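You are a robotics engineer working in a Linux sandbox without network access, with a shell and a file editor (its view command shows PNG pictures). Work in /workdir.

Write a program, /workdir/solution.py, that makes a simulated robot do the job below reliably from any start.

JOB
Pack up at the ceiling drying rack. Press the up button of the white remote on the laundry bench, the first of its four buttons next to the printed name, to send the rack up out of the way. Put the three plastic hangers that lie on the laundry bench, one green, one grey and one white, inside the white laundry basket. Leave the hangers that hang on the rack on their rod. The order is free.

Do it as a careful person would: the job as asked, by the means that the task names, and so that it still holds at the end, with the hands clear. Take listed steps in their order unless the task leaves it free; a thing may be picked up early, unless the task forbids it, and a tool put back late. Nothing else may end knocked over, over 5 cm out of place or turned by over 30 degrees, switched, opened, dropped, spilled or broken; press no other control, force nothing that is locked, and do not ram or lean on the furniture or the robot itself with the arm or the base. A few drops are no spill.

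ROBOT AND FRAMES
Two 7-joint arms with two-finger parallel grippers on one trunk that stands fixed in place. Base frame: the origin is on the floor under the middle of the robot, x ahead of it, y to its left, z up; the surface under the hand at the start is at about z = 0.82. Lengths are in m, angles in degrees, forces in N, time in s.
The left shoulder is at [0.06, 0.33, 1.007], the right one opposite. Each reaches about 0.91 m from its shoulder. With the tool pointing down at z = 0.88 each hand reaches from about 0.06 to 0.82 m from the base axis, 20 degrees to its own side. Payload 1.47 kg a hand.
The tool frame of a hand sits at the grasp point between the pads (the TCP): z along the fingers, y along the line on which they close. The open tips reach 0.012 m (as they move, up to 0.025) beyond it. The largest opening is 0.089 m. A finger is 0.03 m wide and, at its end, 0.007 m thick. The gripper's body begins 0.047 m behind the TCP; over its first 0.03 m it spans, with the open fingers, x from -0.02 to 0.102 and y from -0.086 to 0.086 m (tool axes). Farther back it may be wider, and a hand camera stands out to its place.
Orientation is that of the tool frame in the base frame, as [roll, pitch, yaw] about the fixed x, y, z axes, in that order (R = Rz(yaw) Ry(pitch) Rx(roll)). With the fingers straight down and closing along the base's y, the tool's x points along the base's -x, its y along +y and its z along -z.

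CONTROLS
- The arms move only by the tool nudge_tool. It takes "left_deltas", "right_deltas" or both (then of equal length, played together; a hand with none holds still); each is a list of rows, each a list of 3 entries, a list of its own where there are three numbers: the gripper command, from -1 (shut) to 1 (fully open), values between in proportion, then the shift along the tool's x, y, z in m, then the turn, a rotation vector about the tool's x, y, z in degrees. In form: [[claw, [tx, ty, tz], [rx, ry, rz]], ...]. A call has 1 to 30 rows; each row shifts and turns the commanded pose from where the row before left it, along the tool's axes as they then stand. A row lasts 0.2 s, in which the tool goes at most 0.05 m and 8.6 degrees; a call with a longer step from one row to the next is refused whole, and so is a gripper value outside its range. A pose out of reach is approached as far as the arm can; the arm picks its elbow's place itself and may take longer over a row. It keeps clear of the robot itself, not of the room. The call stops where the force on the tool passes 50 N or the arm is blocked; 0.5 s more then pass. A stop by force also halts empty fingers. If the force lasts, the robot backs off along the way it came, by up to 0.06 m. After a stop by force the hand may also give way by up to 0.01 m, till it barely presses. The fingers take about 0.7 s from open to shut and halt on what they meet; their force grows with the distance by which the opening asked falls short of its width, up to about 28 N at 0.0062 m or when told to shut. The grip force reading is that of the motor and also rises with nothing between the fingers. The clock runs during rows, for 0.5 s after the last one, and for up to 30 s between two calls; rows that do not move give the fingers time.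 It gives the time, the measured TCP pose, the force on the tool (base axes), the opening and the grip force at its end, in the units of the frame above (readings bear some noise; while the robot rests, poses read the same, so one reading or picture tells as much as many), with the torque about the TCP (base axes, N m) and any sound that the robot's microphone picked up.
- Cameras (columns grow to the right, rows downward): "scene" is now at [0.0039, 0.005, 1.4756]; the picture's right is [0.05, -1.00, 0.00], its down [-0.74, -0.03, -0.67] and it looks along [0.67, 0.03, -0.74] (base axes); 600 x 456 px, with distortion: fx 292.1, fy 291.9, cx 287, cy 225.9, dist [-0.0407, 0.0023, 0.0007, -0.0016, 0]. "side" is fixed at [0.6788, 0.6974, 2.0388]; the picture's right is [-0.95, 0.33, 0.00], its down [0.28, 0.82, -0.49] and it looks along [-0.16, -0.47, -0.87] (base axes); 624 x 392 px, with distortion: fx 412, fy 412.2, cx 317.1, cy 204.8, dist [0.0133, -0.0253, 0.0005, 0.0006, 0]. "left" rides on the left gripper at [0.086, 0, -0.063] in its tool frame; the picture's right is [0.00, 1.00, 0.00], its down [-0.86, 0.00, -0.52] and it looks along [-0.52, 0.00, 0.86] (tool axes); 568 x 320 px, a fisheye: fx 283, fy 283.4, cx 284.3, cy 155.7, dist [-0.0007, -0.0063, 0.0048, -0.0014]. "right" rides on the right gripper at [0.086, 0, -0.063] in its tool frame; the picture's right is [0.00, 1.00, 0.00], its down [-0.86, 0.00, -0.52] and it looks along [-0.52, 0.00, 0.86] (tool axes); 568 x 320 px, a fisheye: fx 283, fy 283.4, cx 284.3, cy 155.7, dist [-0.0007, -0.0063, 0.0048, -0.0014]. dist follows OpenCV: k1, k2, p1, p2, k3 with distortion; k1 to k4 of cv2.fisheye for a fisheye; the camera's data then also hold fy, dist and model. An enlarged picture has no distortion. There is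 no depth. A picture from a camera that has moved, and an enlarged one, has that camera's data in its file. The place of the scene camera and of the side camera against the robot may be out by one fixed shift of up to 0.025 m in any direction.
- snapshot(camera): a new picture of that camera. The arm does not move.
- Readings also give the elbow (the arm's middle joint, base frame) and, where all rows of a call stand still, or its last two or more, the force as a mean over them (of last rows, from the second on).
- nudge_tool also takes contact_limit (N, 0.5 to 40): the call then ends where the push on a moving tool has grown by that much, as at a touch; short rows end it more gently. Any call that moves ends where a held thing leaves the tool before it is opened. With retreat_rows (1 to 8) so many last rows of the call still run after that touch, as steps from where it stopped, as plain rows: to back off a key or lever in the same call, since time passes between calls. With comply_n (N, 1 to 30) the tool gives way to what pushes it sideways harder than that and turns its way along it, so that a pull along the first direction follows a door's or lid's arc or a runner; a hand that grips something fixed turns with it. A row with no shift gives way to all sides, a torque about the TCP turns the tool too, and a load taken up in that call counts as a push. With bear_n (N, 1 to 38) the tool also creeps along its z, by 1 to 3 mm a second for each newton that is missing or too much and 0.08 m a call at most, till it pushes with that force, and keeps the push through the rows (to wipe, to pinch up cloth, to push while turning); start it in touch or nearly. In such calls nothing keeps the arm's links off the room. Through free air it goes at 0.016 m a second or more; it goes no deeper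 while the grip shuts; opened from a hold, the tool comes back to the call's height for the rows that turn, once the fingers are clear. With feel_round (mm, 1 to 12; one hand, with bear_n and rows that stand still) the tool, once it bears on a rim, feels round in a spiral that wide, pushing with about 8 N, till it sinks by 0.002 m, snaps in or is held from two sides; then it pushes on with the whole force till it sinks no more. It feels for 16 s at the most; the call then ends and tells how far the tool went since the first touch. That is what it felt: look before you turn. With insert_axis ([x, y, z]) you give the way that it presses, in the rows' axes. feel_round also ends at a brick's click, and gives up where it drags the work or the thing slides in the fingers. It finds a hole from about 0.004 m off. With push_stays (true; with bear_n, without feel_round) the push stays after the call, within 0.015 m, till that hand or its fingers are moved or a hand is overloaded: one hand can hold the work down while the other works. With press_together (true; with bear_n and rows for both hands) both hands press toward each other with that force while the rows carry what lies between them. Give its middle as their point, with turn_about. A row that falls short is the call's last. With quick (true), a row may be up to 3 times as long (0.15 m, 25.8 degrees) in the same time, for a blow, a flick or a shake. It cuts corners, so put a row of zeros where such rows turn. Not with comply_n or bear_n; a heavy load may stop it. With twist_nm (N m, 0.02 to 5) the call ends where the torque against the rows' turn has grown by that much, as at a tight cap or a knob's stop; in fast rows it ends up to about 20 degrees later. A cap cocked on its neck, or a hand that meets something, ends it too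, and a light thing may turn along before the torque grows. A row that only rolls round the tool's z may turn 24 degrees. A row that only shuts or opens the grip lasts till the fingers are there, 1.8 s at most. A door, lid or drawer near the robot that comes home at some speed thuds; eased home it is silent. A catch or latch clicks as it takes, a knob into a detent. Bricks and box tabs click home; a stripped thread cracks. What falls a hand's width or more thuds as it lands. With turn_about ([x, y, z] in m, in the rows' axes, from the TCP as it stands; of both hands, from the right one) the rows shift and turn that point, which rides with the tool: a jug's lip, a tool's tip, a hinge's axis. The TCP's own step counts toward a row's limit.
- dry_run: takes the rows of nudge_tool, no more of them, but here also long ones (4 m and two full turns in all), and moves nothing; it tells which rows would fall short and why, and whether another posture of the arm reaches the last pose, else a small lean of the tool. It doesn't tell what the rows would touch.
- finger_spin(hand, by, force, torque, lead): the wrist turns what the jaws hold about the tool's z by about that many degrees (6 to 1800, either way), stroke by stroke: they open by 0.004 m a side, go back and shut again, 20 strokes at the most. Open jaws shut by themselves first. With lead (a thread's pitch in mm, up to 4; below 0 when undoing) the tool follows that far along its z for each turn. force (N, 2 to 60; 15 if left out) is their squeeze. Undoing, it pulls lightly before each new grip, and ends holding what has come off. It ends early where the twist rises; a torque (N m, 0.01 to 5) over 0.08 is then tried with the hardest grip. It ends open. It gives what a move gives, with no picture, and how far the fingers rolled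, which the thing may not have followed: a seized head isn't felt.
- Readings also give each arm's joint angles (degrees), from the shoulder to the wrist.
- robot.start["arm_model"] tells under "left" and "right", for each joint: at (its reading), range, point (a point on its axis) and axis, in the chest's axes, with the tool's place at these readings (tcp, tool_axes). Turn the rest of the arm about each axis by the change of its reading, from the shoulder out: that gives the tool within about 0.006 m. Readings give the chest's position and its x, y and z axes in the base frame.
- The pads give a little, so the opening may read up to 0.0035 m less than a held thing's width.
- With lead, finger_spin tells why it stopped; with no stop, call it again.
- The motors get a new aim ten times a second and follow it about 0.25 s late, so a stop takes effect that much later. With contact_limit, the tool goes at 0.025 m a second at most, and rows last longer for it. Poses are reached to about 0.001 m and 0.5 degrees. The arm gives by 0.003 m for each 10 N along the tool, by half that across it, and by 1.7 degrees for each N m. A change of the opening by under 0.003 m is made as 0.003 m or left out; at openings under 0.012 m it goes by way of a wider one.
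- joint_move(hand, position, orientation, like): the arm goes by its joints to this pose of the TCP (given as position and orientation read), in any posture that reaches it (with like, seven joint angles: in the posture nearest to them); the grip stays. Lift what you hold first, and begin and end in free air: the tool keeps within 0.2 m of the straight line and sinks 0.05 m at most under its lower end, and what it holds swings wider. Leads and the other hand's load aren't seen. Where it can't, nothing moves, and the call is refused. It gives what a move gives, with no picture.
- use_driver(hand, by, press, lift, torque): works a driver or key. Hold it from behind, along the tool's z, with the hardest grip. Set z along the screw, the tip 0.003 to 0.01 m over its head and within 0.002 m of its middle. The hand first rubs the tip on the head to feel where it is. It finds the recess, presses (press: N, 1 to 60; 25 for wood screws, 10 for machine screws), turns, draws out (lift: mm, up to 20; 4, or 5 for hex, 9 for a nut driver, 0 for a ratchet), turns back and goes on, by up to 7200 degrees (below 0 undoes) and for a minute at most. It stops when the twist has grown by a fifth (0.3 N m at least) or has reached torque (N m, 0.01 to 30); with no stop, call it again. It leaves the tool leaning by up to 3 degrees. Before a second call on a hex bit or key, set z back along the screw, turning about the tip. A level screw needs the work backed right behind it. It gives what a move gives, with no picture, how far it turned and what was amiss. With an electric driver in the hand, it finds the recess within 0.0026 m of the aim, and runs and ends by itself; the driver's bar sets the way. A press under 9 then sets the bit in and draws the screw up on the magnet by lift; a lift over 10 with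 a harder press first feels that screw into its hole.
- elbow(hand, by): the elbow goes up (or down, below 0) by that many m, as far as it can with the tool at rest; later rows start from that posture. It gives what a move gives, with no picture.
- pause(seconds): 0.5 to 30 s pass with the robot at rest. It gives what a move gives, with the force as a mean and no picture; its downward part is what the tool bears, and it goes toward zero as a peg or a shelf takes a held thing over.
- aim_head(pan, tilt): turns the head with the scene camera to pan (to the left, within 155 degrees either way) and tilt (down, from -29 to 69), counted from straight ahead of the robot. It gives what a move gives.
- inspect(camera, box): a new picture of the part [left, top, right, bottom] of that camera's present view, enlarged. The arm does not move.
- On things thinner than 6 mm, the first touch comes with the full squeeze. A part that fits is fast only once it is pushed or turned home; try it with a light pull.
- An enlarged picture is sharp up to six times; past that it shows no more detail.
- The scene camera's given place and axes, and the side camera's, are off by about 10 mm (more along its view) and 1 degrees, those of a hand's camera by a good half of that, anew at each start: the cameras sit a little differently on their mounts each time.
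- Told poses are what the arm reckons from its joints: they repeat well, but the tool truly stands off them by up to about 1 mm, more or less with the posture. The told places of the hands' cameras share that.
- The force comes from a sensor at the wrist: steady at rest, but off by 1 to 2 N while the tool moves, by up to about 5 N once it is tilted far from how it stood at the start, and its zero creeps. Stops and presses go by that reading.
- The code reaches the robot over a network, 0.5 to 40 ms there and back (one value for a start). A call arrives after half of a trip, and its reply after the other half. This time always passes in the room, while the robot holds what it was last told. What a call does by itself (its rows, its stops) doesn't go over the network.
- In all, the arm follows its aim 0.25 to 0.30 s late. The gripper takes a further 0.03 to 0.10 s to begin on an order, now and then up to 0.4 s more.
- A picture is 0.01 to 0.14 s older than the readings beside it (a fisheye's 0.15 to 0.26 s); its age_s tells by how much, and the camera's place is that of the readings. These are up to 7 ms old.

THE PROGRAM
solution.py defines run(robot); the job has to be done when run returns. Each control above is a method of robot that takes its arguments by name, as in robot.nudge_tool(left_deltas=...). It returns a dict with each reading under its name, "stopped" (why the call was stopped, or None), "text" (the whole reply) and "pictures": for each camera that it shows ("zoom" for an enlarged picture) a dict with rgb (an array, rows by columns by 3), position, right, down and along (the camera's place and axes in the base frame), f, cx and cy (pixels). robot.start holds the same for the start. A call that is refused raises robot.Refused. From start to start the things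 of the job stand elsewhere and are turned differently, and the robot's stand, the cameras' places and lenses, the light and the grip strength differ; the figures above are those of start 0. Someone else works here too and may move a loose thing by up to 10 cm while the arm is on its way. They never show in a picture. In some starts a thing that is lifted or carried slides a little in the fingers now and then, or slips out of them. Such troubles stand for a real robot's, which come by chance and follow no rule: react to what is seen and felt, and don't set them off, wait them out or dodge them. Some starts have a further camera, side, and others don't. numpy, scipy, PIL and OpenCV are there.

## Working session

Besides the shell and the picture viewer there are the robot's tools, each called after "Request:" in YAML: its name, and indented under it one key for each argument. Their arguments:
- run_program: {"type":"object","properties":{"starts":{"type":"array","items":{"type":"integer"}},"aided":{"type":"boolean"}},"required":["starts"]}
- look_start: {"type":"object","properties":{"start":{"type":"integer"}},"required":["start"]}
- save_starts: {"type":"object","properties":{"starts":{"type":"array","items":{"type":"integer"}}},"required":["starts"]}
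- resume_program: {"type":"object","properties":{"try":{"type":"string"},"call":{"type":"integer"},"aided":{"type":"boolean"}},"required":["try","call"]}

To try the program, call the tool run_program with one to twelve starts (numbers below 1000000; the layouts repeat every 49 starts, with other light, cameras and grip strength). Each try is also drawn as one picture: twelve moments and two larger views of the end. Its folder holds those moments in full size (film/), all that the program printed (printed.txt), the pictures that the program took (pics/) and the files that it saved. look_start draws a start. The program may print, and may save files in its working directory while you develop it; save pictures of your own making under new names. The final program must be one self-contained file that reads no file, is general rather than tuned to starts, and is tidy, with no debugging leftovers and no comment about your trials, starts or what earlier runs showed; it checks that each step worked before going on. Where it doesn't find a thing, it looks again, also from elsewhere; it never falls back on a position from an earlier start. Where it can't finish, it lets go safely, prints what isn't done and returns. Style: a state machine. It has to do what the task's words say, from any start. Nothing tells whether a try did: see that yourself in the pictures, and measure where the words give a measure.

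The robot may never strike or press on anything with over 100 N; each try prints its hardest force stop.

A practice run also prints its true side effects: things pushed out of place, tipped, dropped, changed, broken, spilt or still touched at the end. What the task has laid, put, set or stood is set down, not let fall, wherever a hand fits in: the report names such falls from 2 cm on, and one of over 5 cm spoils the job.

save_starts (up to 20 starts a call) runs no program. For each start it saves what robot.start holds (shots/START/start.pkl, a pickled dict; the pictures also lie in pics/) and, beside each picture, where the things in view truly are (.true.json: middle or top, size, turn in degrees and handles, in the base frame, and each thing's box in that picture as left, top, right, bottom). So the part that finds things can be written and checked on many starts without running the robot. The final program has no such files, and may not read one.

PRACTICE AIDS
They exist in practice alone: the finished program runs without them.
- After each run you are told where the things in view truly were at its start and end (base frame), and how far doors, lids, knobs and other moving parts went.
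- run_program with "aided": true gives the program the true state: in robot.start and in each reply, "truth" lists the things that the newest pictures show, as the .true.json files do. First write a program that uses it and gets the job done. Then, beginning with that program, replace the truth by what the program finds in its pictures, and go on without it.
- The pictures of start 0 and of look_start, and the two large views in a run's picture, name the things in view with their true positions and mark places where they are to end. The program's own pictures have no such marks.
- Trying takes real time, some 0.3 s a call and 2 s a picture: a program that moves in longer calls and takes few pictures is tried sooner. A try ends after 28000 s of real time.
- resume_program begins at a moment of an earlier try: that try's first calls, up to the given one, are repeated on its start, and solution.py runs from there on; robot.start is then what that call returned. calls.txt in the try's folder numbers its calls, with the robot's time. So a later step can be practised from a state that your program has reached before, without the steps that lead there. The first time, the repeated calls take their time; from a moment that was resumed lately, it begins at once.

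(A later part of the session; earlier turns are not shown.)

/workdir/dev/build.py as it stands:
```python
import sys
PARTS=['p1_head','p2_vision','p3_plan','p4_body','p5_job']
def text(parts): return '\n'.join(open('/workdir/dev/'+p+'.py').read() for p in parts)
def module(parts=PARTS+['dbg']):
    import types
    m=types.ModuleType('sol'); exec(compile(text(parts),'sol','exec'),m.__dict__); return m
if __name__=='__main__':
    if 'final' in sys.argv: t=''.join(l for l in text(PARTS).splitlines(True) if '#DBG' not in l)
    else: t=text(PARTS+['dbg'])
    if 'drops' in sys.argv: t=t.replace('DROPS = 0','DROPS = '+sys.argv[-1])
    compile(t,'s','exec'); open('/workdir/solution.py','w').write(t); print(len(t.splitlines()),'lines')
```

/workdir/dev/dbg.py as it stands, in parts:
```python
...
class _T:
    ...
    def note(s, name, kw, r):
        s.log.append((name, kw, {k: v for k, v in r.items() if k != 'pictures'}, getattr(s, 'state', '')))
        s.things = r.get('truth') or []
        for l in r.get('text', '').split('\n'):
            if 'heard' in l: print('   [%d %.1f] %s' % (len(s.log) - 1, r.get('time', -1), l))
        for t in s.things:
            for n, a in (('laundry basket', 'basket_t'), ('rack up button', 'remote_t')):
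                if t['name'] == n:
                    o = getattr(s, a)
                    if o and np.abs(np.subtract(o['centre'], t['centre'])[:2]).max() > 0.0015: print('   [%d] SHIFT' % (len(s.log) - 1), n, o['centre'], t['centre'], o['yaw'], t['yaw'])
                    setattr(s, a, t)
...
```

```bash
cd /workdir/dev; sed -i "s/o\['yaw'\], t\['yaw'\])/o.get('yaw'), t.get('yaw'))/" dbg.py; cd ../runs; cat 016_start23/dbg.txt | cut -c1-200; grep -E "SHIFT|MOVED|move ended|basket .*stays|heard|LOST" 016_start{3,20,24,25,26}/dbg.txt | cut -c1-200; grep -B6 -A3 SHIFT 016_start20/dbg.txt | cut -c1-200; grep -h -E "held" 016_*/dbg.txt | sed -E 's/.*\] ([0-9.]+) [0-9.]+ true.*span (.*)/\1(\2)/' | tr '\n' ' '; echo; grep -h inside 016_*/dbg.txt | sed -E 's/inside (\[[^]]*\]).*/\1/' | tr '\n' ' '
```

```text
== 0.0 RAISE_HANDS left
== 1.1 FIND_BASKET left
   calib left [ 3.131 -0.163  5.005] 0.89
   calib right [ -6.164   0.378 -13.32 ] 0.81
   basket [ 0.341  0.06   1.09  -0.41 ] 0.20 err [-26.542  69.804] 0.5
== 3.3 FIND_BASKET left
   calib left [ 2.921 -0.276  5.352] 0.79
   calib right [ -6.203   0.518 -12.408] 0.79
   basket [0.763 0.115 1.09  1.483] 0.15 err [395.105 124.756] -71.0
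== 8.4 FIND_BASKET left
   calib left [ 3.121 -0.286  4.855] 0.89
   calib right [ -5.729   0.175 -13.133] 0.78
   basket [ 0.34  -0.167  1.09   1.136] 0.15 err [ -28.031 -157.202] 89.1
== 13.6 CLEAR_VIEW left
== 33.8 FIND_REMOTE left
   remote [0.669 0.201 0.835 6.19 ] 0.81 err [-2.005 -1.283]
== 38.4 AIM_AT_BUTTON left
   remote [0.671 0.203 0.835 6.189] 0.76 err [0.193 0.345]
   remote [0.671 0.203 0.835 6.19 ] 0.72 err [0.169 0.877]
== 47.0 PRESS_BUTTON left
   [27 52.1] heard: click
   pressed 0.8604 True
016_start3/dbg.txt:   [21 42.2] heard: click
016_start20/dbg.txt:   [21 41.5] heard: click
016_start20/dbg.txt:   [50] SHIFT laundry basket [0.557, -0.021, 0.958] [0.559, -0.022, 0.958] 28.0 28.0
016_start20/dbg.txt:   basket MOVED [ 0.006 -0.003  0.     0.001] score 0.59 stays 0.39 err [ 0.563 -0.965] -0.4
016_start20/dbg.txt:   basket  [-0.006  0.002  0.    -0.016] score 0.57 stays 0.42 err [-6.569  2.233] -1.3
016_start20/dbg.txt:   basket  [-0.003 -0.003  0.     0.005] score 0.47 stays 0.38 err [-3.513 -2.488] -0.1
016_start20/dbg.txt:   basket  [-0.003 -0.002  0.     0.005] score 0.48 stays 0.39 err [-3.791 -2.324] -0.1
016_start20/dbg.txt:   basket  [-0.006  0.002  0.    -0.017] score 0.57 stays 0.43 err [-6.538  2.097] -1.3
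016_start20/dbg.txt:   basket  [-0.006  0.002  0.    -0.015] score 0.57 stays 0.43 err [-6.624  2.049] -1.2
016_start20/dbg.txt:   basket  [-0.006  0.002  0.    -0.016] score 0.57 stays 0.43 err [-6.53   1.951] -1.3
016_start20/dbg.txt:   basket  [-0.003 -0.003  0.     0.004] score 0.49 stays 0.40 err [-3.66  -2.604] -0.2
016_start20/dbg.txt:   basket  [-0.003 -0.003  0.     0.004] score 0.50 stays 0.39 err [-3.782 -2.495] -0.1
016_start20/dbg.txt:   basket  [-0.006  0.002  0.    -0.017] score 0.57 stays 0.43 err [-6.567  1.987] -1.3
016_start24/dbg.txt:   [21 43.4] heard: click
016_start25/dbg.txt:   [21 42.7] heard: click
016_start26/dbg.txt:   [21 43.5] heard: click
   held [ 0.094  0.001 -0.021  6.002  0.022 -0.008] 0.55 0.014 true [ 0.094  0.003 -0.023] yaw -15 tilt 90 span 0.007
   room 0.015 [0. 0.]
== 93.9 SET_DOWN left
   held [ 0.088  0.003 -0.021  6.027 -0.003 -0.016] 0.49 0.014 true [ 0.095  0.002 -0.022] yaw -15 tilt 92 span 0.020
   room 0.014 [-0.471  0.791]
   low 0.014 true [ 0.095  0.002 -0.022] yaw -15 tilt 90 span 0.012
   [50] SHIFT laundry basket [0.557, -0.021, 0.958] [0.559, -0.022, 0.958] 28.0 28.0
   down 0.0038 0.014 true [ 0.095  0.002 -0.022] yaw -15 tilt 90 span 0.012
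== 99.8 RELEASE left
== 102.5 LOOK_INTO_BASKET left
0.55(0.007) 0.49(0.020) 0.55(0.009) 0.52(0.008) 0.71(0.040) 0.25(0.007) 0.63(0.007) 0.35(0.012) 0.53(0.038) 0.45(0.012) 0.48(0.007) 0.45(0.010) 0.54(0.010) 0.69(0.037) 0.48(0.007) 0.42(0.013) 0.41(0.014) 0.32(0.047) 0.66(0.009) 0.69(0.057) 0.48(0.009) 0.45(0.017) 0.59(0.038) 0.42(0.016) 0.54(0.007) 0.55(0.031) 0.47(0.007) 0.48(0.023) 0.58(0.025) 0.51(0.019) 
   [0.29, 0.0, 0.05, 0.03]    [0.29, 0.27, 0.01, 0.06, 0.07, 0.04]    [0.34, 0.0, 0.03, 0.29, 0.1, 0.04]    [0.47, 0.0, 0.0, 0.03, 0.03, 0.03]    [0.52, 0.0, 0.0, 0.45, 0.05, 0.01]    [0.43, 0.28, 0.09, 0.09, 0.09, 0.02]    [0.4, 0.0, 0.0, 0.06]    [0.39, 0.0, 0.4, 0.02, 0.02, 0.02]    [0.36, 0.0, 0.0, 0.36, 0.0]    [0.4, 0.0, 0.0]    [0.36, 0.0, 0.0, 0.33, 0.02, 0.01]    [0.35, 0.0, 0.01, 0.33, 0.03, 0.02]    [0.41, 0.0, 0.0, 0.01, 0.02, 0.02]    [0.41, 0.0, 0.0, 0.41, 0.02, -0.01]    [0.39, 0.0, 0.0, 0.41, 0.0] 
```

View /workdir/runs/016_start23/film.png

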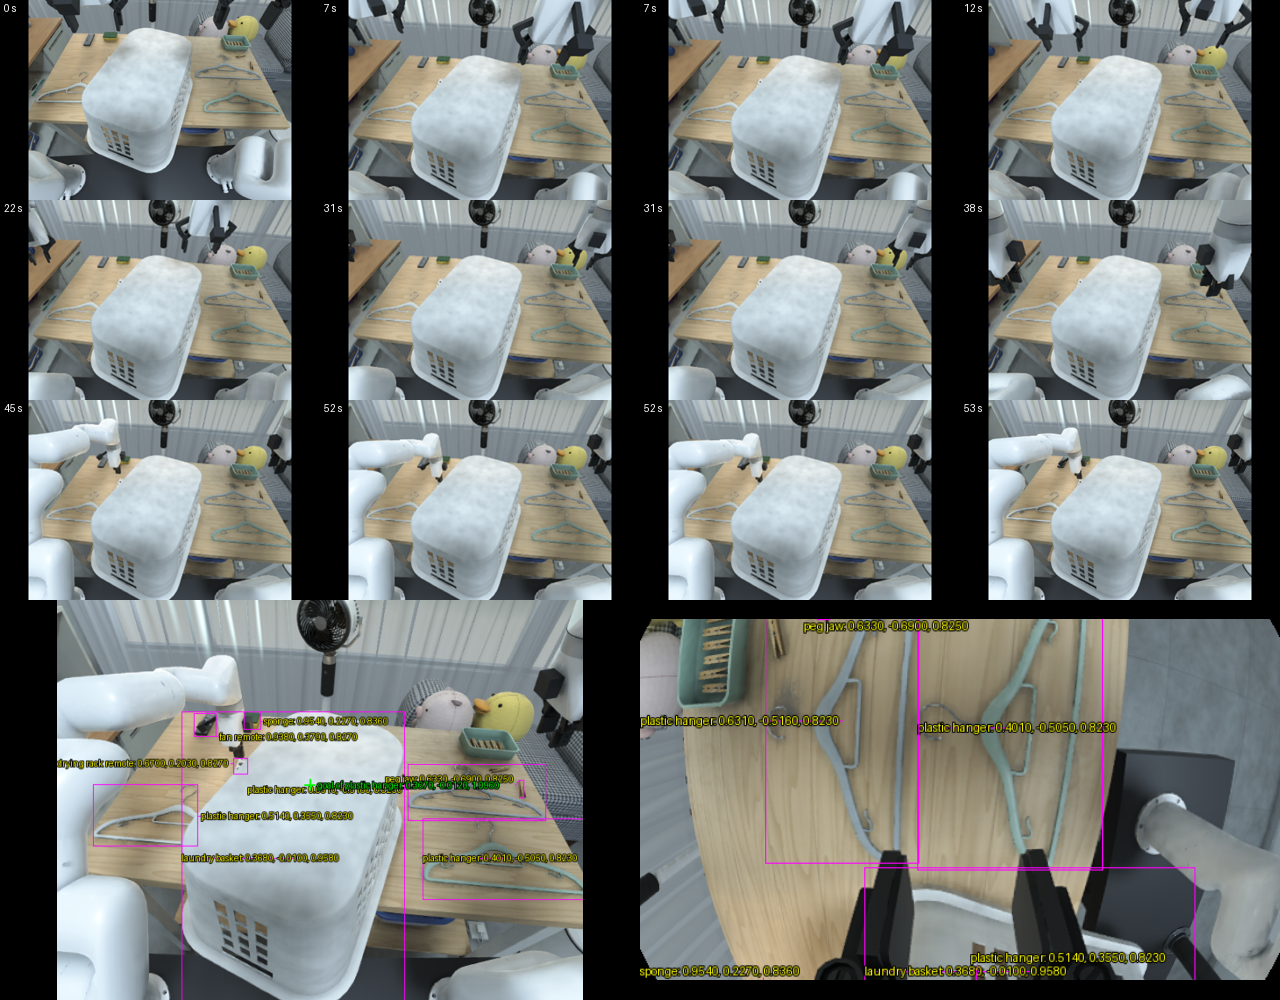

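```bash
cd /workdir/dev; python build.py drops 1
```

```text
1272 lines
```

Request:
run_program:
  starts: [28,29,30,31,34,35]
  aided: true

```text
start 28: the program ran to its end; ended at 298 s after 176 calls; force stops 0; side effects: none; picture: runs/017_start28/film.png
truly, at the start (base frame, m): plastic hanger middle [0.528, -0.399, 0.823], turned -85.0 degrees; laundry basket middle [0.551, 0.035, 0.955], turned 5.0 degrees; plastic hanger middle [0.756, -0.368, 0.823], turned -85.0 degrees; plastic hanger middle [0.478, 0.46, 0.823], turned -85.0 degrees
truly, at the end (base frame, m): rack up button middle [0.695, 0.358, 0.836], slid to -0.0 (shut 0.0, open 0.002); plastic hanger middle [0.542, 0.047, 0.833], turned 6.0 degrees; laundry basket middle [0.551, 0.035, 0.955], turned 5.0 degrees; plastic hanger middle [0.552, 0.045, 0.839], turned 5.0 degrees; plastic hanger middle [0.55, 0.044, 0.827], turned 7.0 degrees; rack light button middle [0.62, 0.351, 0.836], slid to -0.0 (shut 0.0, open 0.002); rack down button middle [0.645, 0.353, 0.836], slid to -0.0 (shut 0.0, open 0.002); rack stop button middle [0.67, 0.355, 0.836], slid to -0.0 (shut 0.0, open 0.002); drying rack remote middle [0.662, 0.347, 0.827], turned -85.0 degrees
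truly, parts that move: rack up button slides from 0 (shut) to 2 (open) mm: -0 at the start, -0 to 1 on the way, -0 at the end; rack stop button slides from 0 (shut) to 2 (open) mm: -0 at the start, -0 to -0 on the way, -0 at the end; rack down button slides from 0 (shut) to 2 (open) mm: -0 at the start, -0 to -0 on the way, -0 at the end; rack light button slides from 0 (shut) to 2 (open) mm: -0 at the start, -0 to -0 on the way, -0 at the end; fan swing button slides from 0 (shut) to 2 (open) mm: -0 at the start, -0 to -0 on the way, -0 at the end; fan speed button slides from 0 (shut) to 2 (open) mm: -0 at the start, -0 to -0 on the way, -0 at the end; fan remote power button slides from 0 (shut) to 2 (open) mm: -0 at the start, -0 to -0 on the way, -0 at the end; peg jaw turns from 0 (shut) to 16 (open) degrees: -0 at the start, -0 to -0 on the way, -0 at the end
The rack is up and the hangers lie in the basket.

start 29: the program ran to its end; ended at 217 s after 132 calls; force stops 0; side effects: none; picture: runs/017_start29/film.png
truly, at the start (base frame, m): rack up button middle [0.658, 0.333, 0.836], slid to -0.0 (shut 0.0, open 0.002); plastic hanger middle [0.502, -0.426, 0.823], turned -84.0 degrees; laundry basket middle [0.518, 0.009, 0.955], turned 6.0 degrees; plastic hanger middle [0.729, -0.391, 0.823], turned -84.0 degrees; plastic hanger middle [0.44, 0.433, 0.823], turned -84.0 degrees
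truly, at the end (base frame, m): rack up button middle [0.659, 0.333, 0.836], slid to -0.0 (shut 0.0, open 0.002); plastic hanger middle [0.509, -0.01, 0.833], turned -169.0 degrees; laundry basket middle [0.518, 0.009, 0.955], turned 6.0 degrees; plastic hanger middle [0.511, -0.019, 0.839], turned -170.0 degrees; plastic hanger middle [0.529, 0.002, 0.827], turned 11.0 degrees; rack light button middle [0.584, 0.325, 0.836], slid to -0.0 (shut 0.0, open 0.002); rack down button middle [0.609, 0.328, 0.836], slid to -0.0 (shut 0.0, open 0.002); rack stop button middle [0.634, 0.331, 0.836], slid to -0.0 (shut 0.0, open 0.002); drying rack remote middle [0.626, 0.322, 0.827], turned -84.0 degrees
truly, parts that move: rack up button slides from 0 (shut) to 2 (open) mm: -0 at the start, -0 to 1.5 on the way, -0 at the end; rack light button slides from 0 (shut) to 2 (open) mm: -0 at the start, -0 to -0 on the way, -0 at the end; rack down button slides from 0 (shut) to 2 (open) mm: -0 at the start, -0 to -0 on the way, -0 at the end; rack stop button slides from 0 (shut) to 2 (open) mm: -0 at the start, -0 to -0 on the way, -0 at the end; fan swing button slides from 0 (shut) to 2 (open) mm: -0 at the start, -0 to -0 on the way, -0 at the end; fan speed button slides from 0 (shut) to 2 (open) mm: -0 at the start, -0 to -0 on the way, -0 at the end; fan remote power button slides from 0 (shut) to 2 (open) mm: -0 at the start, -0 to -0 on the way, -0 at the end; peg jaw turns from 0 (shut) to 16 (open) degrees: -0 at the start, -0 to -0 on the way, -0 at the end
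Not done: only 1 of 3 hangers were seen to lie in the basket.

start 30: the program ran to its end; ended at 306 s after 182 calls; force stops 0; side effects: none; picture: runs/017_start30/film.png
truly, at the start (base frame, m): rack up button middle [0.756, 0.283, 0.836], slid to -0.0 (shut 0.0, open 0.002); plastic hanger middle [0.504, -0.45, 0.823], turned -91.0 degrees; laundry basket middle [0.575, -0.022, 0.955], turned -1.0 degrees; plastic hanger middle [0.734, -0.445, 0.823], turned -91.0 degrees; plastic hanger middle [0.552, 0.409, 0.823], turned -91.0 degrees
truly, at the end (base frame, m): rack up button middle [0.756, 0.283, 0.836], slid to -0.0 (shut 0.0, open 0.002); plastic hanger middle [0.578, -0.011, 0.833], turned 0.0 degrees; laundry basket middle [0.575, -0.022, 0.955], turned -1.0 degrees; plastic hanger middle [0.581, -0.038, 0.84], turned 178.0 degrees; plastic hanger middle [0.575, -0.011, 0.827], turned -1.0 degrees; rack light button middle [0.681, 0.284, 0.836], slid to -0.0 (shut 0.0, open 0.002)
truly, parts that move: rack up button slides from 0 (shut) to 2 (open) mm: -0 at the start, -0 to 1.5 on the way, -0 at the end; rack light button slides from 0 (shut) to 2 (open) mm: -0 at the start, -0 to -0 on the way, -0 at the end; rack stop button slides from 0 (shut) to 2 (open) mm: -0 at the start, -0 to -0 on the way, -0 at the end; rack down button slides from 0 (shut) to 2 (open) mm: -0 at the start, -0 to -0 on the way, -0 at the end; fan swing button slides from 0 (shut) to 2 (open) mm: -0 at the start, -0 to -0 on the way, -0 at the end; fan speed button slides from 0 (shut) to 2 (open) mm: -0 at the start, -0 to -0 on the way, -0 at the end; fan remote power button slides from 0 (shut) to 2 (open) mm: -0 at the start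, -0 to -0 on the way, -0 at the end; peg jaw turns from 0 (shut) to 16 (open) degrees: -0 at the start, -0 to -0 on the way, -0 at the end
The rack is up and the hangers lie in the basket.

start 31: the program ran to its end; ended at 309 s after 182 calls; force stops 0; side effects: none; picture: runs/017_start31/film.png
truly, at the start (base frame, m): rack up button middle [0.68, 0.317, 0.836], slid to -0.0 (shut 0.0, open 0.002); plastic hanger middle [0.436, -0.419, 0.823], turned -91.0 degrees; laundry basket middle [0.503, 0.01, 0.955], turned -1.0 degrees; plastic hanger middle [0.666, -0.411, 0.823], turned -91.0 degrees; plastic hanger middle [0.474, 0.441, 0.823], turned -91.0 degrees
truly, at the end (base frame, m): rack up button middle [0.679, 0.317, 0.836], slid to -0.0 (shut 0.0, open 0.002); plastic hanger middle [0.508, -0.006, 0.839], turned 179.0 degrees; laundry basket middle [0.503, 0.01, 0.955], turned -1.0 degrees; plastic hanger middle [0.504, -0.007, 0.833], turned 179.0 degrees; plastic hanger middle [0.498, -0.009, 0.827], turned 0.0 degrees; rack light button middle [0.604, 0.317, 0.836], slid to -0.0 (shut 0.0, open 0.002); rack down button middle [0.629, 0.317, 0.836], slid to -0.0 (shut 0.0, open 0.002); rack stop button middle [0.654, 0.317, 0.836], slid to -0.0 (shut 0.0, open 0.002); drying rack remote middle [0.645, 0.309, 0.827], turned -91.0 degrees; peg jaw middle [0.683, -0.584, 0.825], turned to -0.0 degrees (shut 0.0, open 16.0); clothes peg middle [0.676, -0.589, 0.825], turned -16.0 degrees
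truly, parts that move: rack up button slides from 0 (shut) to 2 (open) mm: -0 at the start, -0 to 1.5 on the way, -0 at the end; rack light button slides from 0 (shut) to 2 (open) mm: -0 at the start, -0 to -0 on the way, -0 at the end; rack down button slides from 0 (shut) to 2 (open) mm: -0 at the start, -0 to -0 on the way, -0 at the end; rack stop button slides from 0 (shut) to 2 (open) mm: -0 at the start, -0 to -0 on the way, -0 at the end; peg jaw turns from 0 (shut) to 16 (open) degrees: -0 at the start, -0 to -0 on the way, -0 at the end; fan swing button slides from 0 (shut) to 2 (open) mm: -0 at the start, -0 to -0 on the way, -0 at the end; fan speed button slides from 0 (shut) to 2 (open) mm: -0 at the start, -0 to -0 on the way, -0 at the end; fan remote power button slides from 0 (shut) to 2 (open) mm: -0 at the start, -0 to -0 on the way, -0 at the end
The rack is up and the hangers lie in the basket.

start 34: the program ran to its end; ended at 315 s after 176 calls; force stops 0; side effects: none; picture: runs/017_start34/film.png
truly, at the start (base frame, m): rack up button middle [0.697, 0.31, 0.836], slid to -0.0 (shut 0.0, open 0.002); plastic hanger middle [0.487, -0.436, 0.823], turned -88.0 degrees; laundry basket middle [0.534, -0.004, 0.955], turned 2.0 degrees; plastic hanger middle [0.716, -0.417, 0.823], turned -88.0 degrees; plastic hanger middle [0.486, 0.425, 0.823], turned -88.0 degrees
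truly, at the end (base frame, m): rack up button middle [0.696, 0.31, 0.836], slid to -0.0 (shut 0.0, open 0.002); plastic hanger middle [0.533, -0.028, 0.834], turned 179.0 degrees; laundry basket middle [0.534, -0.004, 0.955], turned 2.0 degrees; plastic hanger middle [0.536, -0.023, 0.84], turned -176.0 degrees; plastic hanger middle [0.524, 0.014, 0.827], turned 5.0 degrees; rack light button middle [0.621, 0.308, 0.836], slid to -0.0 (shut 0.0, open 0.002); rack down button middle [0.646, 0.308, 0.836], slid to -0.0 (shut 0.0, open 0.002); rack stop button middle [0.671, 0.309, 0.836], slid to -0.0 (shut 0.0, open 0.002); drying rack remote middle [0.662, 0.301, 0.827], turned -88.0 degrees
truly, parts that move: rack up button slides from 0 (shut) to 2 (open) mm: -0 at the start, -0 to 1.5 on the way, -0 at the end; rack light button slides from 0 (shut) to 2 (open) mm: -0 at the start, -0 to -0 on the way, -0 at the end; rack down button slides from 0 (shut) to 2 (open) mm: -0 at the start, -0 to -0 on the way, -0 at the end; rack stop button slides from 0 (shut) to 2 (open) mm: -0 at the start, -0 to -0 on the way, -0 at the end; fan swing button slides from 0 (shut) to 2 (open) mm: -0 at the start, -0 to -0 on the way, -0 at the end; fan speed button slides from 0 (shut) to 2 (open) mm: -0 at the start, -0 to -0 on the way, -0 at the end; fan remote power button slides from 0 (shut) to 2 (open) mm: -0 at the start, -0 to -0 on the way, -0 at the end; peg jaw turns from 0 (shut) to 16 (open) degrees: -0 at the start, -0 to -0 on the way, -0 at the end
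The rack is up and the hangers lie in the basket.

start 35: the program ran to its end; ended at 293 s after 177 calls; force stops 0; side effects: none; picture: runs/017_start35/film.png
truly, at the start (base frame, m): plastic hanger middle [0.533, -0.393, 0.823], turned -87.0 degrees; laundry basket middle [0.571, 0.04, 0.955], turned 3.0 degrees; plastic hanger middle [0.762, -0.37, 0.823], turned -87.0 degrees; plastic hanger middle [0.513, 0.467, 0.823], turned -87.0 degrees
truly, at the end (base frame, m): rack up button middle [0.724, 0.358, 0.836], slid to -0.0 (shut 0.0, open 0.002); plastic hanger middle [0.57, 0.026, 0.833], turned -177.0 degrees; laundry basket middle [0.571, 0.04, 0.955], turned 3.0 degrees; plastic hanger middle [0.569, 0.051, 0.84], turned 4.0 degrees; plastic hanger middle [0.575, 0.028, 0.827], turned -177.0 degrees; rack light button middle [0.649, 0.353, 0.836], slid to -0.0 (shut 0.0, open 0.002); rack down button middle [0.674, 0.355, 0.836], slid to -0.0 (shut 0.0, open 0.002); rack stop button middle [0.699, 0.356, 0.836], slid to -0.0 (shut 0.0, open 0.002); drying rack remote middle [0.691, 0.348, 0.827], turned -87.0 degrees
truly, parts that move: rack up button slides from 0 (shut) to 2 (open) mm: -0 at the start, -0 to 1.5 on the way, -0 at the end; rack stop button slides from 0 (shut) to 2 (open) mm: -0 at the start, -0 to -0 on the way, -0 at the end; rack down button slides from 0 (shut) to 2 (open) mm: -0 at the start, -0 to -0 on the way, -0 at the end; rack light button slides from 0 (shut) to 2 (open) mm: -0 at the start, -0 to -0 on the way, -0 at the end; fan swing button slides from 0 (shut) to 2 (open) mm: -0 at the start, -0 to -0 on the way, -0 at the end; fan speed button slides from 0 (shut) to 2 (open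) mm: -0 at the start, -0 to -0 on the way, -0 at the end; fan remote power button slides from 0 (shut) to 2 (open) mm: -0 at the start, -0 to -0 on the way, -0 at the end; peg jaw turns from 0 (shut) to 16 (open) degrees: -0 at the start, -0 to -0 on the way, -0 at the end
The rack is up and the hangers lie in the basket.
```

```bash
cd /workdir/runs; for s in 28 29 30 31 34 35; do echo "#### $s"; grep -E "TEST|LOST|SHIFT|MOVED|move ended|site|inside|touch|heard" 017_start$s/dbg.txt | sed -E 's/array//g; s/ +/ /g' | awk '/inside/{print substr($0,1,135);next} /LOST/{next} {print substr($0,1,150)}' | grep -v "touch 0.84[45]"; done
```

```text
#### 28
 [21 43.0] heard: click
 site [-0.094 -0.027] 0 [0.74, 0.0, 0.0] [(([ 0.478, 0.455, 0.831, 4.787, 0.022, -0.069]), 'err [-0. -5. 8.] -0.8')]
 inside [0.3, 0.0, 0.0, 0.01, 0.03, 0.05] [(([0.557, 0.047, 0.847, 0.084]), 'err [ 7. 3. 20.] -2.2')] [([0.528, -0.399, 0.823], -85.0, 
 site [ 0.094 -0.027] 3.141592653589793 [0.76, 0.0, 0.0, 0.0] [(([ 0.527, -0.396, 0.83 , 4.814, -0.006, -0.053]), 'err [-1. 3. 7.] 0.8')]
 TEST DROP LIFT 5 7 [0.5043, -0.501, 0.8931] 0.0
 move ended right test drop [ 0.504 -0.501 0.893 1.386 0.002 -0. ] [ 0.504 -0.501 0.905 1.384 0.002 -0. ] 
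 inside [0.37, 0.0, 0.0, 0.0, 0.04, 0.04] [(([0.552, 0.048, 0.829, 0.107]), 'err [2. 4. 2.] -0.9')] [([0.525, -0.41, 0.823], -86.0, 90,
 site [-0.094 -0.027] 0 [0.77, 0.0, 0.0] [(([ 0.526, -0.413, 0.83 , 4.776, 0.019, -0.069]), 'err [ 1. -3. 7.] -0.3')]
 TEST DROP LIFT 1 7 [0.4935, -0.3203, 0.8575] 0.0
 move ended right test drop [ 0.493 -0.32 0.858 -1.218 -0. -0.004] [ 0.493 -0.32 0.905 -1.218 -0.001 0.002] 
 inside [0.37, 0.0, 0.0, 0.0, 0.03, 0.02] [] [([0.529, -0.408, 0.823], -85.0, 90, [0.82, 0.826]), ([0.756, -0.368, 0.823], -85.0, 90, [
 inside [0.22, 0.21, 0.2] [] [([0.529, -0.408, 0.823], -85.0, 90, [0.82, 0.826]), ([0.756, -0.368, 0.823], -85.0, 90, [0.82, 0.826]), (
 site [ 0.094 -0.027] 3.141592653589793 [0.75, 0.0, 0.0] [(([ 0.527, -0.404, 0.831, 4.813, -0.002, -0.058]), 'err [-2. 4. 8.] 0.8')]
 TEST DROP LIFT 4 7 [0.5095, -0.4997, 0.8813] 0.0
 move ended right test drop [ 0.509 -0.5 0.881 1.388 -0.001 -0.003] [ 0.51 -0.5 0.905 1.388 0.001 -0.002] 
 inside [0.38, 0.0, 0.0, 0.02, 0.02] [] [([0.53, -0.41, 0.823], -86.0, 90, [0.82, 0.826]), ([0.756, -0.368, 0.823], -85.0, 90, [0.82, 0
 inside [0.21, 0.21, 0.18] [] [([0.53, -0.41, 0.823], -86.0, 90, [0.82, 0.826]), ([0.756, -0.368, 0.823], -85.0, 90, [0.82, 0.826]), ([
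 site [-0.094 -0.027] 0 [0.76, 0.0, 0.0] [(([ 0.531, -0.411, 0.828, 4.785, 0.024, -0.05 ]), 'err [ 1. -1. 5.] 0.2')]
 inside [0.26, 0.07, 0.07, 0.1, 0.02, 0.14] [(([0.55 , 0.047, 0.827, 0.115]), 'err [0. 3. 0.] -0.4')] [([0.542, 0.047, 0.833], 6.0, 90,
 site [-0.094 -0.027] 0 [0.72, 0.0, 0.0] [(([ 0.758, -0.371, 0.832, 4.802, 0.022, -0.067]), 'err [ 2. -3. 9.] 0.2')]
 inside [0.39, 0.0, 0.0, 0.13, 0.12, 0.12] [(([0.539, 0.049, 0.823, 0.098]), 'err [ -3. 2. -10.] -0.4')] [([0.542, 0.047, 0.833], 6.0, 
#### 29
 [21 42.0] heard: click
 site [ 0.094 -0.027] 0 [0.67, 0.0, 0.0] [(([ 0.441, 0.433, 0.824, 4.822, -0.012, -0.028]), 'err [1. 0. 1.] 0.3')]
 TEST DROP CARRY 17 20 [0.5405, 0.0993, 1.1705] 0.0
 move ended left test drop [ 0.54 0.099 1.171 -0.206 -0.032 -0.024] [ 0.567 0.036 1.16 -0.203 -0.057 -0.059] 
 inside [0.37, 0.0, 0.0, 0.03] [(([ 0.526, -0.006, 0.827, 3.293]), 'err [1. 4. 0.] 179.7')] [([0.502, -0.426, 0.823], -84.0, 90, [0.82,
 site [-0.094 -0.027] 3.141592653589793 [0.71, 0.0, 0.0] [(([ 0.5 , -0.427, 0.822, 4.81 , 0.015, -0.013]), 'err [-2. -1. -1.] -0.4')]
 TEST DROP SET_DOWN 3 13 [0.5644, -0.0109, 1.1683] 0.0
 move ended right test drop [ 0.564 -0.011 1.168 0.366 0.083 -0.106] [0.609 0.027 0.9 0.394 0.001 0.011] 
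 inside [0.29, 0.0, 0.1, 0.04, 0.03] [] [([0.509, -0.01, 0.833], -169.0, 90, [0.83, 0.836]), ([0.729, -0.391, 0.823], -84.0, 90, [0.82,
 inside [0.3, 0.0, 0.0, 0.05, 0.02, 0.02] [] [([0.509, -0.01, 0.833], -169.0, 90, [0.83, 0.836]), ([0.729, -0.391, 0.823], -84.0, 90, [
 site [-0.094 -0.027] 3.141592653589793 [0.68, 0.0, 0.0] [(([ 0.727, -0.392, 0.823, 4.808, 0.011, -0.025]), 'err [-2. -1. -0.] -0.5')]
 TEST DROP SET_DOWN 7 12 [0.5962, 0.0219, 1.0532] 0.0
 move ended right test drop [ 0.596 0.022 1.053 0.424 0.03 -0.044] [0.612 0.033 0.911 0.432 0. 0. ] 
 inside [0.22, 0.12, 0.05, 0.05, 0.03, 0.19] [] [([0.509, -0.01, 0.833], -169.0, 90, [0.83, 0.836]), ([0.511, -0.019, 0.839], -170.0, 9
 inside [0.24, 0.0, 0.01] [] [([0.509, -0.01, 0.833], -169.0, 90, [0.83, 0.836]), ([0.511, -0.019, 0.839], -170.0, 90, [0.836, 0.843]),
#### 30
 [21 42.8] heard: click
 site [-0.094 -0.027] 0 [0.75, 0.0, 0.0] [(([ 0.553, 0.403, 0.835, 4.68 , 0.003, -0.106]), 'err [ 1. -6. 12.] -0.9')]
 site [-0.094 -0.027] 0 [0.75, 0.0, 0.0] [(([ 0.553, 0.404, 0.833, 4.68 , 0.003, -0.081]), 'err [ 1. -5. 10.] -0.9')]
 inside [0.43, 0.0, 0.0, 0.02, 0.03, 0.03] [(([ 0.579, -0.009, 0.83 , -0.024]), 'err [4. 2. 3.] -0.4')] [([0.504, -0.45, 0.823], -91.0,
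 site [ 0.094 -0.027] 3.141592653589793 [0.74, 0.0, 0.0] [(([ 0.503, -0.448, 0.827, 4.696, -0.011, -0.037]), 'err [-1. 2. 4.] 0.0')]
 TEST DROP LIFT 1 7 [0.4749, -0.5415, 0.8578] 0.0
 move ended right test drop [ 0.475 -0.541 0.858 1.262 -0.004 -0.001] [ 0.468 -0.549 0.905 1.262 -0.004 -0.001] 
 inside [0.41, 0.0, 0.0, 0.0, 0.02, 0.02] [] [([0.506, -0.452, 0.823], -93.0, 90, [0.82, 0.826]), ([0.734, -0.445, 0.823], -91.0, 90, [
 inside [0.28, 0.0, 0.0] [] [([0.506, -0.452, 0.823], -93.0, 90, [0.82, 0.826]), ([0.734, -0.445, 0.823], -91.0, 90, [0.82, 0.826]), ([
 site [-0.094 -0.027] 0 [0.75, 0.0, 0.0] [(([ 0.506, -0.454, 0.827, 4.653, 0.011, -0.061]), 'err [ 0. -2. 4.] -0.4')]
 TEST DROP LIFT 5 9 [0.4768, -0.3652, 1.0615] 0.0
 move ended right test drop [ 0.477 -0.365 1.062 -1.34 0.007 -0. ] [ 0.476 -0.365 1.178 -1.342 0.006 -0.001] 
 inside [0.41, 0.0, 0.0, 0.02, 0.03, 0.03] [] [([0.504, -0.452, 0.823], -89.0, 90, [0.82, 0.826]), ([0.734, -0.445, 0.823], -91.0, 90, 
 inside [0.28, 0.0, 0.0] [] [([0.504, -0.452, 0.823], -89.0, 90, [0.82, 0.826]), ([0.734, -0.445, 0.823], -91.0, 90, [0.82, 0.826]), ([
 site [-0.094 -0.027] 0 [0.75, 0.0, 0.0] [(([ 0.505, -0.456, 0.832, 4.716, 0.014, -0.091]), 'err [ 1. -4. 9.] -0.8')]
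 TEST DROP LIFT 2 9 [0.4781, -0.3617, 0.9444] 0.0
 move ended right test drop [ 0.478 -0.362 0.944 -1.283 0.002 -0.001] [ 0.478 -0.362 1.183 -1.281 0.005 -0. ] 
 inside [0.41, 0.0, 0.0, 0.03, 0.04] [] [([0.509, -0.448, 0.823], -87.0, 90, [0.82, 0.826]), ([0.734, -0.445, 0.823], -91.0, 90, [0.82,
 inside [0.29, 0.0, 0.0] [] [([0.509, -0.448, 0.823], -87.0, 90, [0.82, 0.826]), ([0.734, -0.445, 0.823], -91.0, 90, [0.82, 0.826]), ([
 site [-0.094 -0.027] 0 [0.75, 0.0, 0.0] [(([ 0.509, -0.45 , 0.827, 4.748, 0.017, -0.067]), 'err [ 0. -2. 4.] -1.0')]
 inside [0.47, 0.0, 0.0, 0.02, 0.02, 0.02] [(([ 0.579, -0.008, 0.831, -0.033]), 'err [ 1. 1. -2.] -0.9')] [([0.578, -0.009, 0.833], -1.
 site [ 0.094 -0.027] 3.141592653589793 [0.74, 0.0, 0.0] [(([ 0.734, -0.441, 0.829, 4.698, -0.011, -0.061]), 'err [-0. 4. 6.] 0.2')]
 inside [0.39, 0.0, 0.0, 0.38, 0.02, 0.01] [(([ 0.577, -0.034, 0.827, 3.103]), 'err [ -4. 4. -13.] -0.2')] [([0.578, -0.011, 0.833], 0.
#### 31
 [21 42.7] heard: click
 site [ 0.094 -0.027] 0 [0.67, 0.0, 0.0] [(([ 0.473, 0.442, 0.825, 4.711, -0.02 , -0.048]), 'err [-1. 1. 2.] 0.9')]
 TEST DROP LIFT 2 7 [0.4455, 0.348, 0.87] 0.0
 move ended left test drop [ 0.446 0.348 0.87 -1.859 -0.001 -0.003] [ 0.446 0.348 0.905 -1.859 0.001 -0.004] 
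 inside [] [] [([0.436, -0.419, 0.823], -91.0, 90, [0.82, 0.826]), ([0.666, -0.411, 0.823], -91.0, 90, [0.82, 0.826]), ([0.475, 0.439, 
 inside [] [] [([0.436, -0.419, 0.823], -91.0, 90, [0.82, 0.826]), ([0.666, -0.411, 0.823], -91.0, 90, [0.82, 0.826]), ([0.475, 0.439, 
 site [-0.094 -0.027] 0 [0.72, 0.0, 0.0] [(([ 0.474, 0.437, 0.827, 4.676, 0.023, -0.054]), 'err [-1. -2. 4.] -0.1')]
 TEST DROP CARRY 5 24 [0.4529, 0.474, 1.1899] 0.0
 move ended left test drop [ 0.453 0.474 1.19 -0.855 -0. -0.002] [ 0.413 -0.004 1.169 0.266 -0.002 -0.003] 
 inside [] [] [([0.436, -0.419, 0.823], -91.0, 90, [0.82, 0.826]), ([0.666, -0.411, 0.823], -91.0, 90, [0.82, 0.826]), ([0.364, 0.386, 
 inside [] [] [([0.436, -0.419, 0.823], -91.0, 90, [0.82, 0.826]), ([0.666, -0.411, 0.823], -91.0, 90, [0.82, 0.826]), ([0.364, 0.386, 
 site [ 0.094 -0.027] 3.141592653589793 [0.75, 0.0, 0.0] [(([ 0.364, 0.382, 0.835, 2.052, -0.027, 0.084]), 'err [ 0. -4. 12.] -179.4')]
 site [ 0.094 -0.027] 3.141592653589793 [0.74, 0.0, 0.0] [(([ 0.364, 0.384, 0.829, 2.055, -0.01 , 0.061]), 'err [ 0. -2. 6.] -179.2')]
 TEST DROP LIFT 1 7 [0.3452, 0.4805, 0.8572] 0.0
 move ended left test drop [ 0.345 0.48 0.857 -1.374 0.001 0.005] [ 0.345 0.48 0.905 -1.375 -0.002 -0. ] 
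 inside [] [] [([0.436, -0.419, 0.823], -91.0, 90, [0.82, 0.826]), ([0.666, -0.411, 0.823], -91.0, 90, [0.82, 0.826]), ([0.361, 0.386, 
 inside [] [] [([0.436, -0.419, 0.823], -91.0, 90, [0.82, 0.826]), ([0.666, -0.411, 0.823], -91.0, 90, [0.82, 0.826]), ([0.361, 0.386, 
 site [-0.094 -0.027] 3.141592653589793 [0.68, 0.0] [(([ 0.361, 0.387, 0.826, 2.019, -0.015, 0.036]), 'err [0. 1. 3.] 179.7')]
 inside [0.37, 0.0, 0.0, 0.01, 0.04] [(([ 0.495, -0.01 , 0.827, 3.142]), 'err [-3. -2. 0.] -180.0')] [([0.436, -0.419, 0.823], -91.0, 9
 site [ 0.094 -0.027] 3.141592653589793 [0.72, 0.0, 0.0] [(([ 0.665, -0.408, 0.828, 4.707, -0.015, -0.044]), 'err [-1. 3. 5.] 0.7')]
 inside [0.35, 0.0, 0.0, 0.04, 0.04, 0.09] [(([ 0.504, -0.005, 0.827, 3.118]), 'err [-0. 2. -6.] -0.3')] [([0.436, -0.419, 0.823], -91.
 site [ 0.094 -0.027] 3.141592653589793 [0.74, 0.0, 0.0] [(([ 0.436, -0.416, 0.829, 4.704, -0.017, -0.052]), 'err [-0. 3. 6.] 0.5')]
 inside [0.29, 0.0, 0.04, 0.16, 0.12, 0.12] [(([ 0.497, -0.004, 0.827, 3.159]), 'err [-1. 5. 0.] -179.0')] [([0.508, -0.006, 0.839], 17
#### 34
 [21 42.6] heard: click
 site [-0.094 -0.027] 0 [0.77, 0.0, 0.0] [(([ 0.487, 0.422, 0.829, 4.736, 0.02 , -0.07 ]), 'err [ 1. -3. 6.] -0.7')]
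 inside [0.41, 0.0, 0.03, 0.03, 0.03, 0.04] [(([0.528, 0.019, 0.827, 0.068]), 'err [4. 4. 0.] -1.1')] [([0.487, -0.436, 0.823], -88.0, 
 site [ 0.094 -0.027] 3.141592653589793 [0.74, 0.01, 0.0, 0.0] [(([ 0.487, -0.431, 0.831, 4.755, -0.018, -0.075]), 'err [-0. 5. 8.] 0.4')]
 TEST DROP LIFT 4 7 [0.461, -0.5367, 0.882] 0.0
 move ended right test drop [ 0.461 -0.537 0.882 1.325 0.003 -0.003] [ 0.462 -0.536 0.905 1.325 0.003 -0.001] 
 inside [0.4, 0.0, 0.0, 0.0, 0.03, 0.03] [(([0.526, 0.013, 0.836, 0.081]), 'err [ 2. -2. 9.] -0.4')] [([0.486, -0.448, 0.823], -90.0, 9
 site [-0.094 -0.027] 3.141592653589793 [0.71, 0.0, 0.0] [(([ 0.486, -0.449, 0.824, 4.714, 0.011, -0.049]), 'err [-0. -1. 1.] 0.1')]
 TEST DROP LIFT 2 7 [0.4591, -0.3546, 0.8702] 0.0
 move ended right test drop [ 0.459 -0.355 0.87 1.861 -0.002 -0. ] [ 0.459 -0.354 0.905 1.859 -0.002 -0. ] 
 inside [0.38, 0.0, 0.0, 0.02, 0.02, 0.02] [] [([0.489, -0.446, 0.823], -88.0, 90, [0.82, 0.826]), ([0.716, -0.417, 0.823], -88.0, 90, 
 inside [0.29, 0.0, 0.0] [] [([0.489, -0.446, 0.823], -88.0, 90, [0.82, 0.826]), ([0.716, -0.417, 0.823], -88.0, 90, [0.82, 0.826]), ([
 site [ 0.094 -0.027] 3.141592653589793 [0.71, 0.0, 0.0] [(([ 0.487, -0.446, 0.824, 4.754, -0.018, -0.036]), 'err [-2. 0. 1.] 0.4')]
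 inside [0.39, 0.0, 0.35, 0.04, 0.04, 0.03] [(([ 0.531, -0.028, 0.827, 3.132]), 'err [-2. 1. -7.] 0.5')] [([0.533, -0.029, 0.834], 179.
 site [ 0.094 -0.027] 3.141592653589793 [0.71, 0.0, 0.0] [(([ 0.715, -0.416, 0.826, 4.758, -0.014, -0.049]), 'err [-1. 1. 3.] 0.6')]
 TEST DROP LIFT 1 8 [0.6925, -0.5109, 0.8574] 0.0
 move ended right test drop [ 0.693 -0.511 0.857 1.333 -0. -0. ] [ 0.686 -0.53 0.905 1.333 0.002 -0. ] 
 inside [0.4, 0.0, 0.0, 0.33, 0.04, 0.0] [] [([0.533, -0.029, 0.834], 179.0, 89, [0.828, 0.839]), ([0.717, -0.418, 0.823], -89.0, 90, [
 inside [0.31, 0.0, 0.0, 0.27, 0.02, 0.03] [] [([0.533, -0.029, 0.834], 179.0, 89, [0.828, 0.839]), ([0.717, -0.418, 0.823], -89.0, 90,
 site [-0.094 -0.027] 3.141592653589793 [0.68, 0.0, 0.0] [(([ 0.717, -0.419, 0.823, 4.732, 0.01 , -0.032]), 'err [-0. -1. 0.] 0.1')]
 inside [0.3, 0.33, 0.0, 0.01, 0.28] [(([ 0.536, -0.024, 0.827, 3.23 ]), 'err [ 3. 4. -7.] 6.1'), (([ 0.533, -0.029, 0.827, 3.116]), 'e
#### 35
 [21 42.7] heard: click
 [22] SHIFT rack up button [0.727, 0.358, 0.834] [0.724, 0.358, 0.836] None None
 site [-0.094 -0.027] 0 [0.73, 0.0, 0.0] [(([ 0.514, 0.463, 0.831, 4.772, 0.017, -0.068]), 'err [ 1. -4. 8.] 0.4')]
 TEST DROP LIFT 1 7 [0.4816, 0.556, 0.8573] 0.0
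 move ended left test drop [ 0.482 0.556 0.857 -1.22 -0.001 -0.002] [ 0.488 0.563 0.905 -1.218 -0.003 -0.003] 
 inside [] [] [([0.533, -0.393, 0.823], -87.0, 90, [0.82, 0.826]), ([0.762, -0.37, 0.823], -87.0, 90, [0.82, 0.826]), ([0.516, 0.468, 0
 inside [] [] [([0.533, -0.393, 0.823], -87.0, 90, [0.82, 0.826]), ([0.762, -0.37, 0.823], -87.0, 90, [0.82, 0.826]), ([0.516, 0.468, 0
 site [ 0.094 -0.027] 3.141592653589793 [0.75, 0.0, 0.0] [(([ 0.514, 0.471, 0.829, 4.823, -0.012, -0.064]), 'err [-2. 3. 6.] 1.3')]
 TEST DROP LIFT 6 9 [0.5069, 0.3805, 1.1015] 0.0
 move ended left test drop [ 0.507 0.381 1.101 1.395 -0.002 0. ] [ 0.507 0.381 1.18 1.394 -0.003 0. ] 
 inside [] [] [([0.533, -0.393, 0.823], -87.0, 90, [0.82, 0.826]), ([0.762, -0.37, 0.823], -87.0, 90, [0.82, 0.826]), ([0.532, 0.47, 0.
 inside [] [] [([0.533, -0.393, 0.823], -87.0, 90, [0.82, 0.826]), ([0.762, -0.37, 0.823], -87.0, 90, [0.82, 0.826]), ([0.532, 0.47, 0.
 site [ 0.094 -0.027] 3.141592653589793 [0.75, 0.0, 0.0] [(([ 0.53 , 0.473, 0.83 , 4.763, -0.017, -0.068]), 'err [-2. 3. 7.] 0.9')]
 TEST DROP LIFT 6 9 [0.5076, 0.3765, 1.1046] 0.0
 move ended left test drop [0.508 0.377 1.105 1.333 0.003 0.003] [ 0.508 0.377 1.185 1.331 -0.007 0.001] 
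 inside [] [] [([0.533, -0.393, 0.823], -87.0, 90, [0.82, 0.826]), ([0.762, -0.37, 0.823], -87.0, 90, [0.82, 0.826]), ([0.534, 0.46, 0.
 inside [] [] [([0.533, -0.393, 0.823], -87.0, 90, [0.82, 0.826]), ([0.762, -0.37, 0.823], -87.0, 90, [0.82, 0.826]), ([0.534, 0.46, 0.
 site [ 0.094 -0.027] 3.141592653589793 [0.75, 0.0, 0.0] [(([ 0.532, 0.463, 0.83 , 4.693, -0.017, -0.063]), 'err [-2. 3. 7.] 0.9')]
 inside [0.41, 0.0, 0.0, 0.01, 0.02, 0.01] [(([0.578, 0.029, 0.835, 3.213]), 'err [3. 1. 8.] 1.1')] [([0.533, -0.393, 0.823], -87.0, 90
 site [ 0.094 -0.027] 3.141592653589793 [0.75, 0.0, 0.0, 0.0] [(([ 0.532, -0.39 , 0.83 , 4.782, -0.018, -0.064]), 'err [-1. 3. 7.] 1.0')]
 inside [0.39, 0.0, 0.0, 0.03, 0.03] [(([0.576, 0.029, 0.827, 3.204]), 'err [1. 1. 0.] 0.6')] [([0.57, 0.026, 0.833], -177.0, 90, [0.83
 site [-0.094 -0.027] 0 [0.74, 0.0, 0.0] [(([ 0.764, -0.374, 0.831, 4.765, 0.023, -0.072]), 'err [ 2. -4. 8.] -0.0')]
 inside [0.41, 0.0, 0.36, 0.0, 0.04, 0.02] [(([0.563, 0.05 , 0.827, 0.068]), 'err [ -6. -1. -13.] -0.1')] [([0.57, 0.026, 0.833], -177.
```

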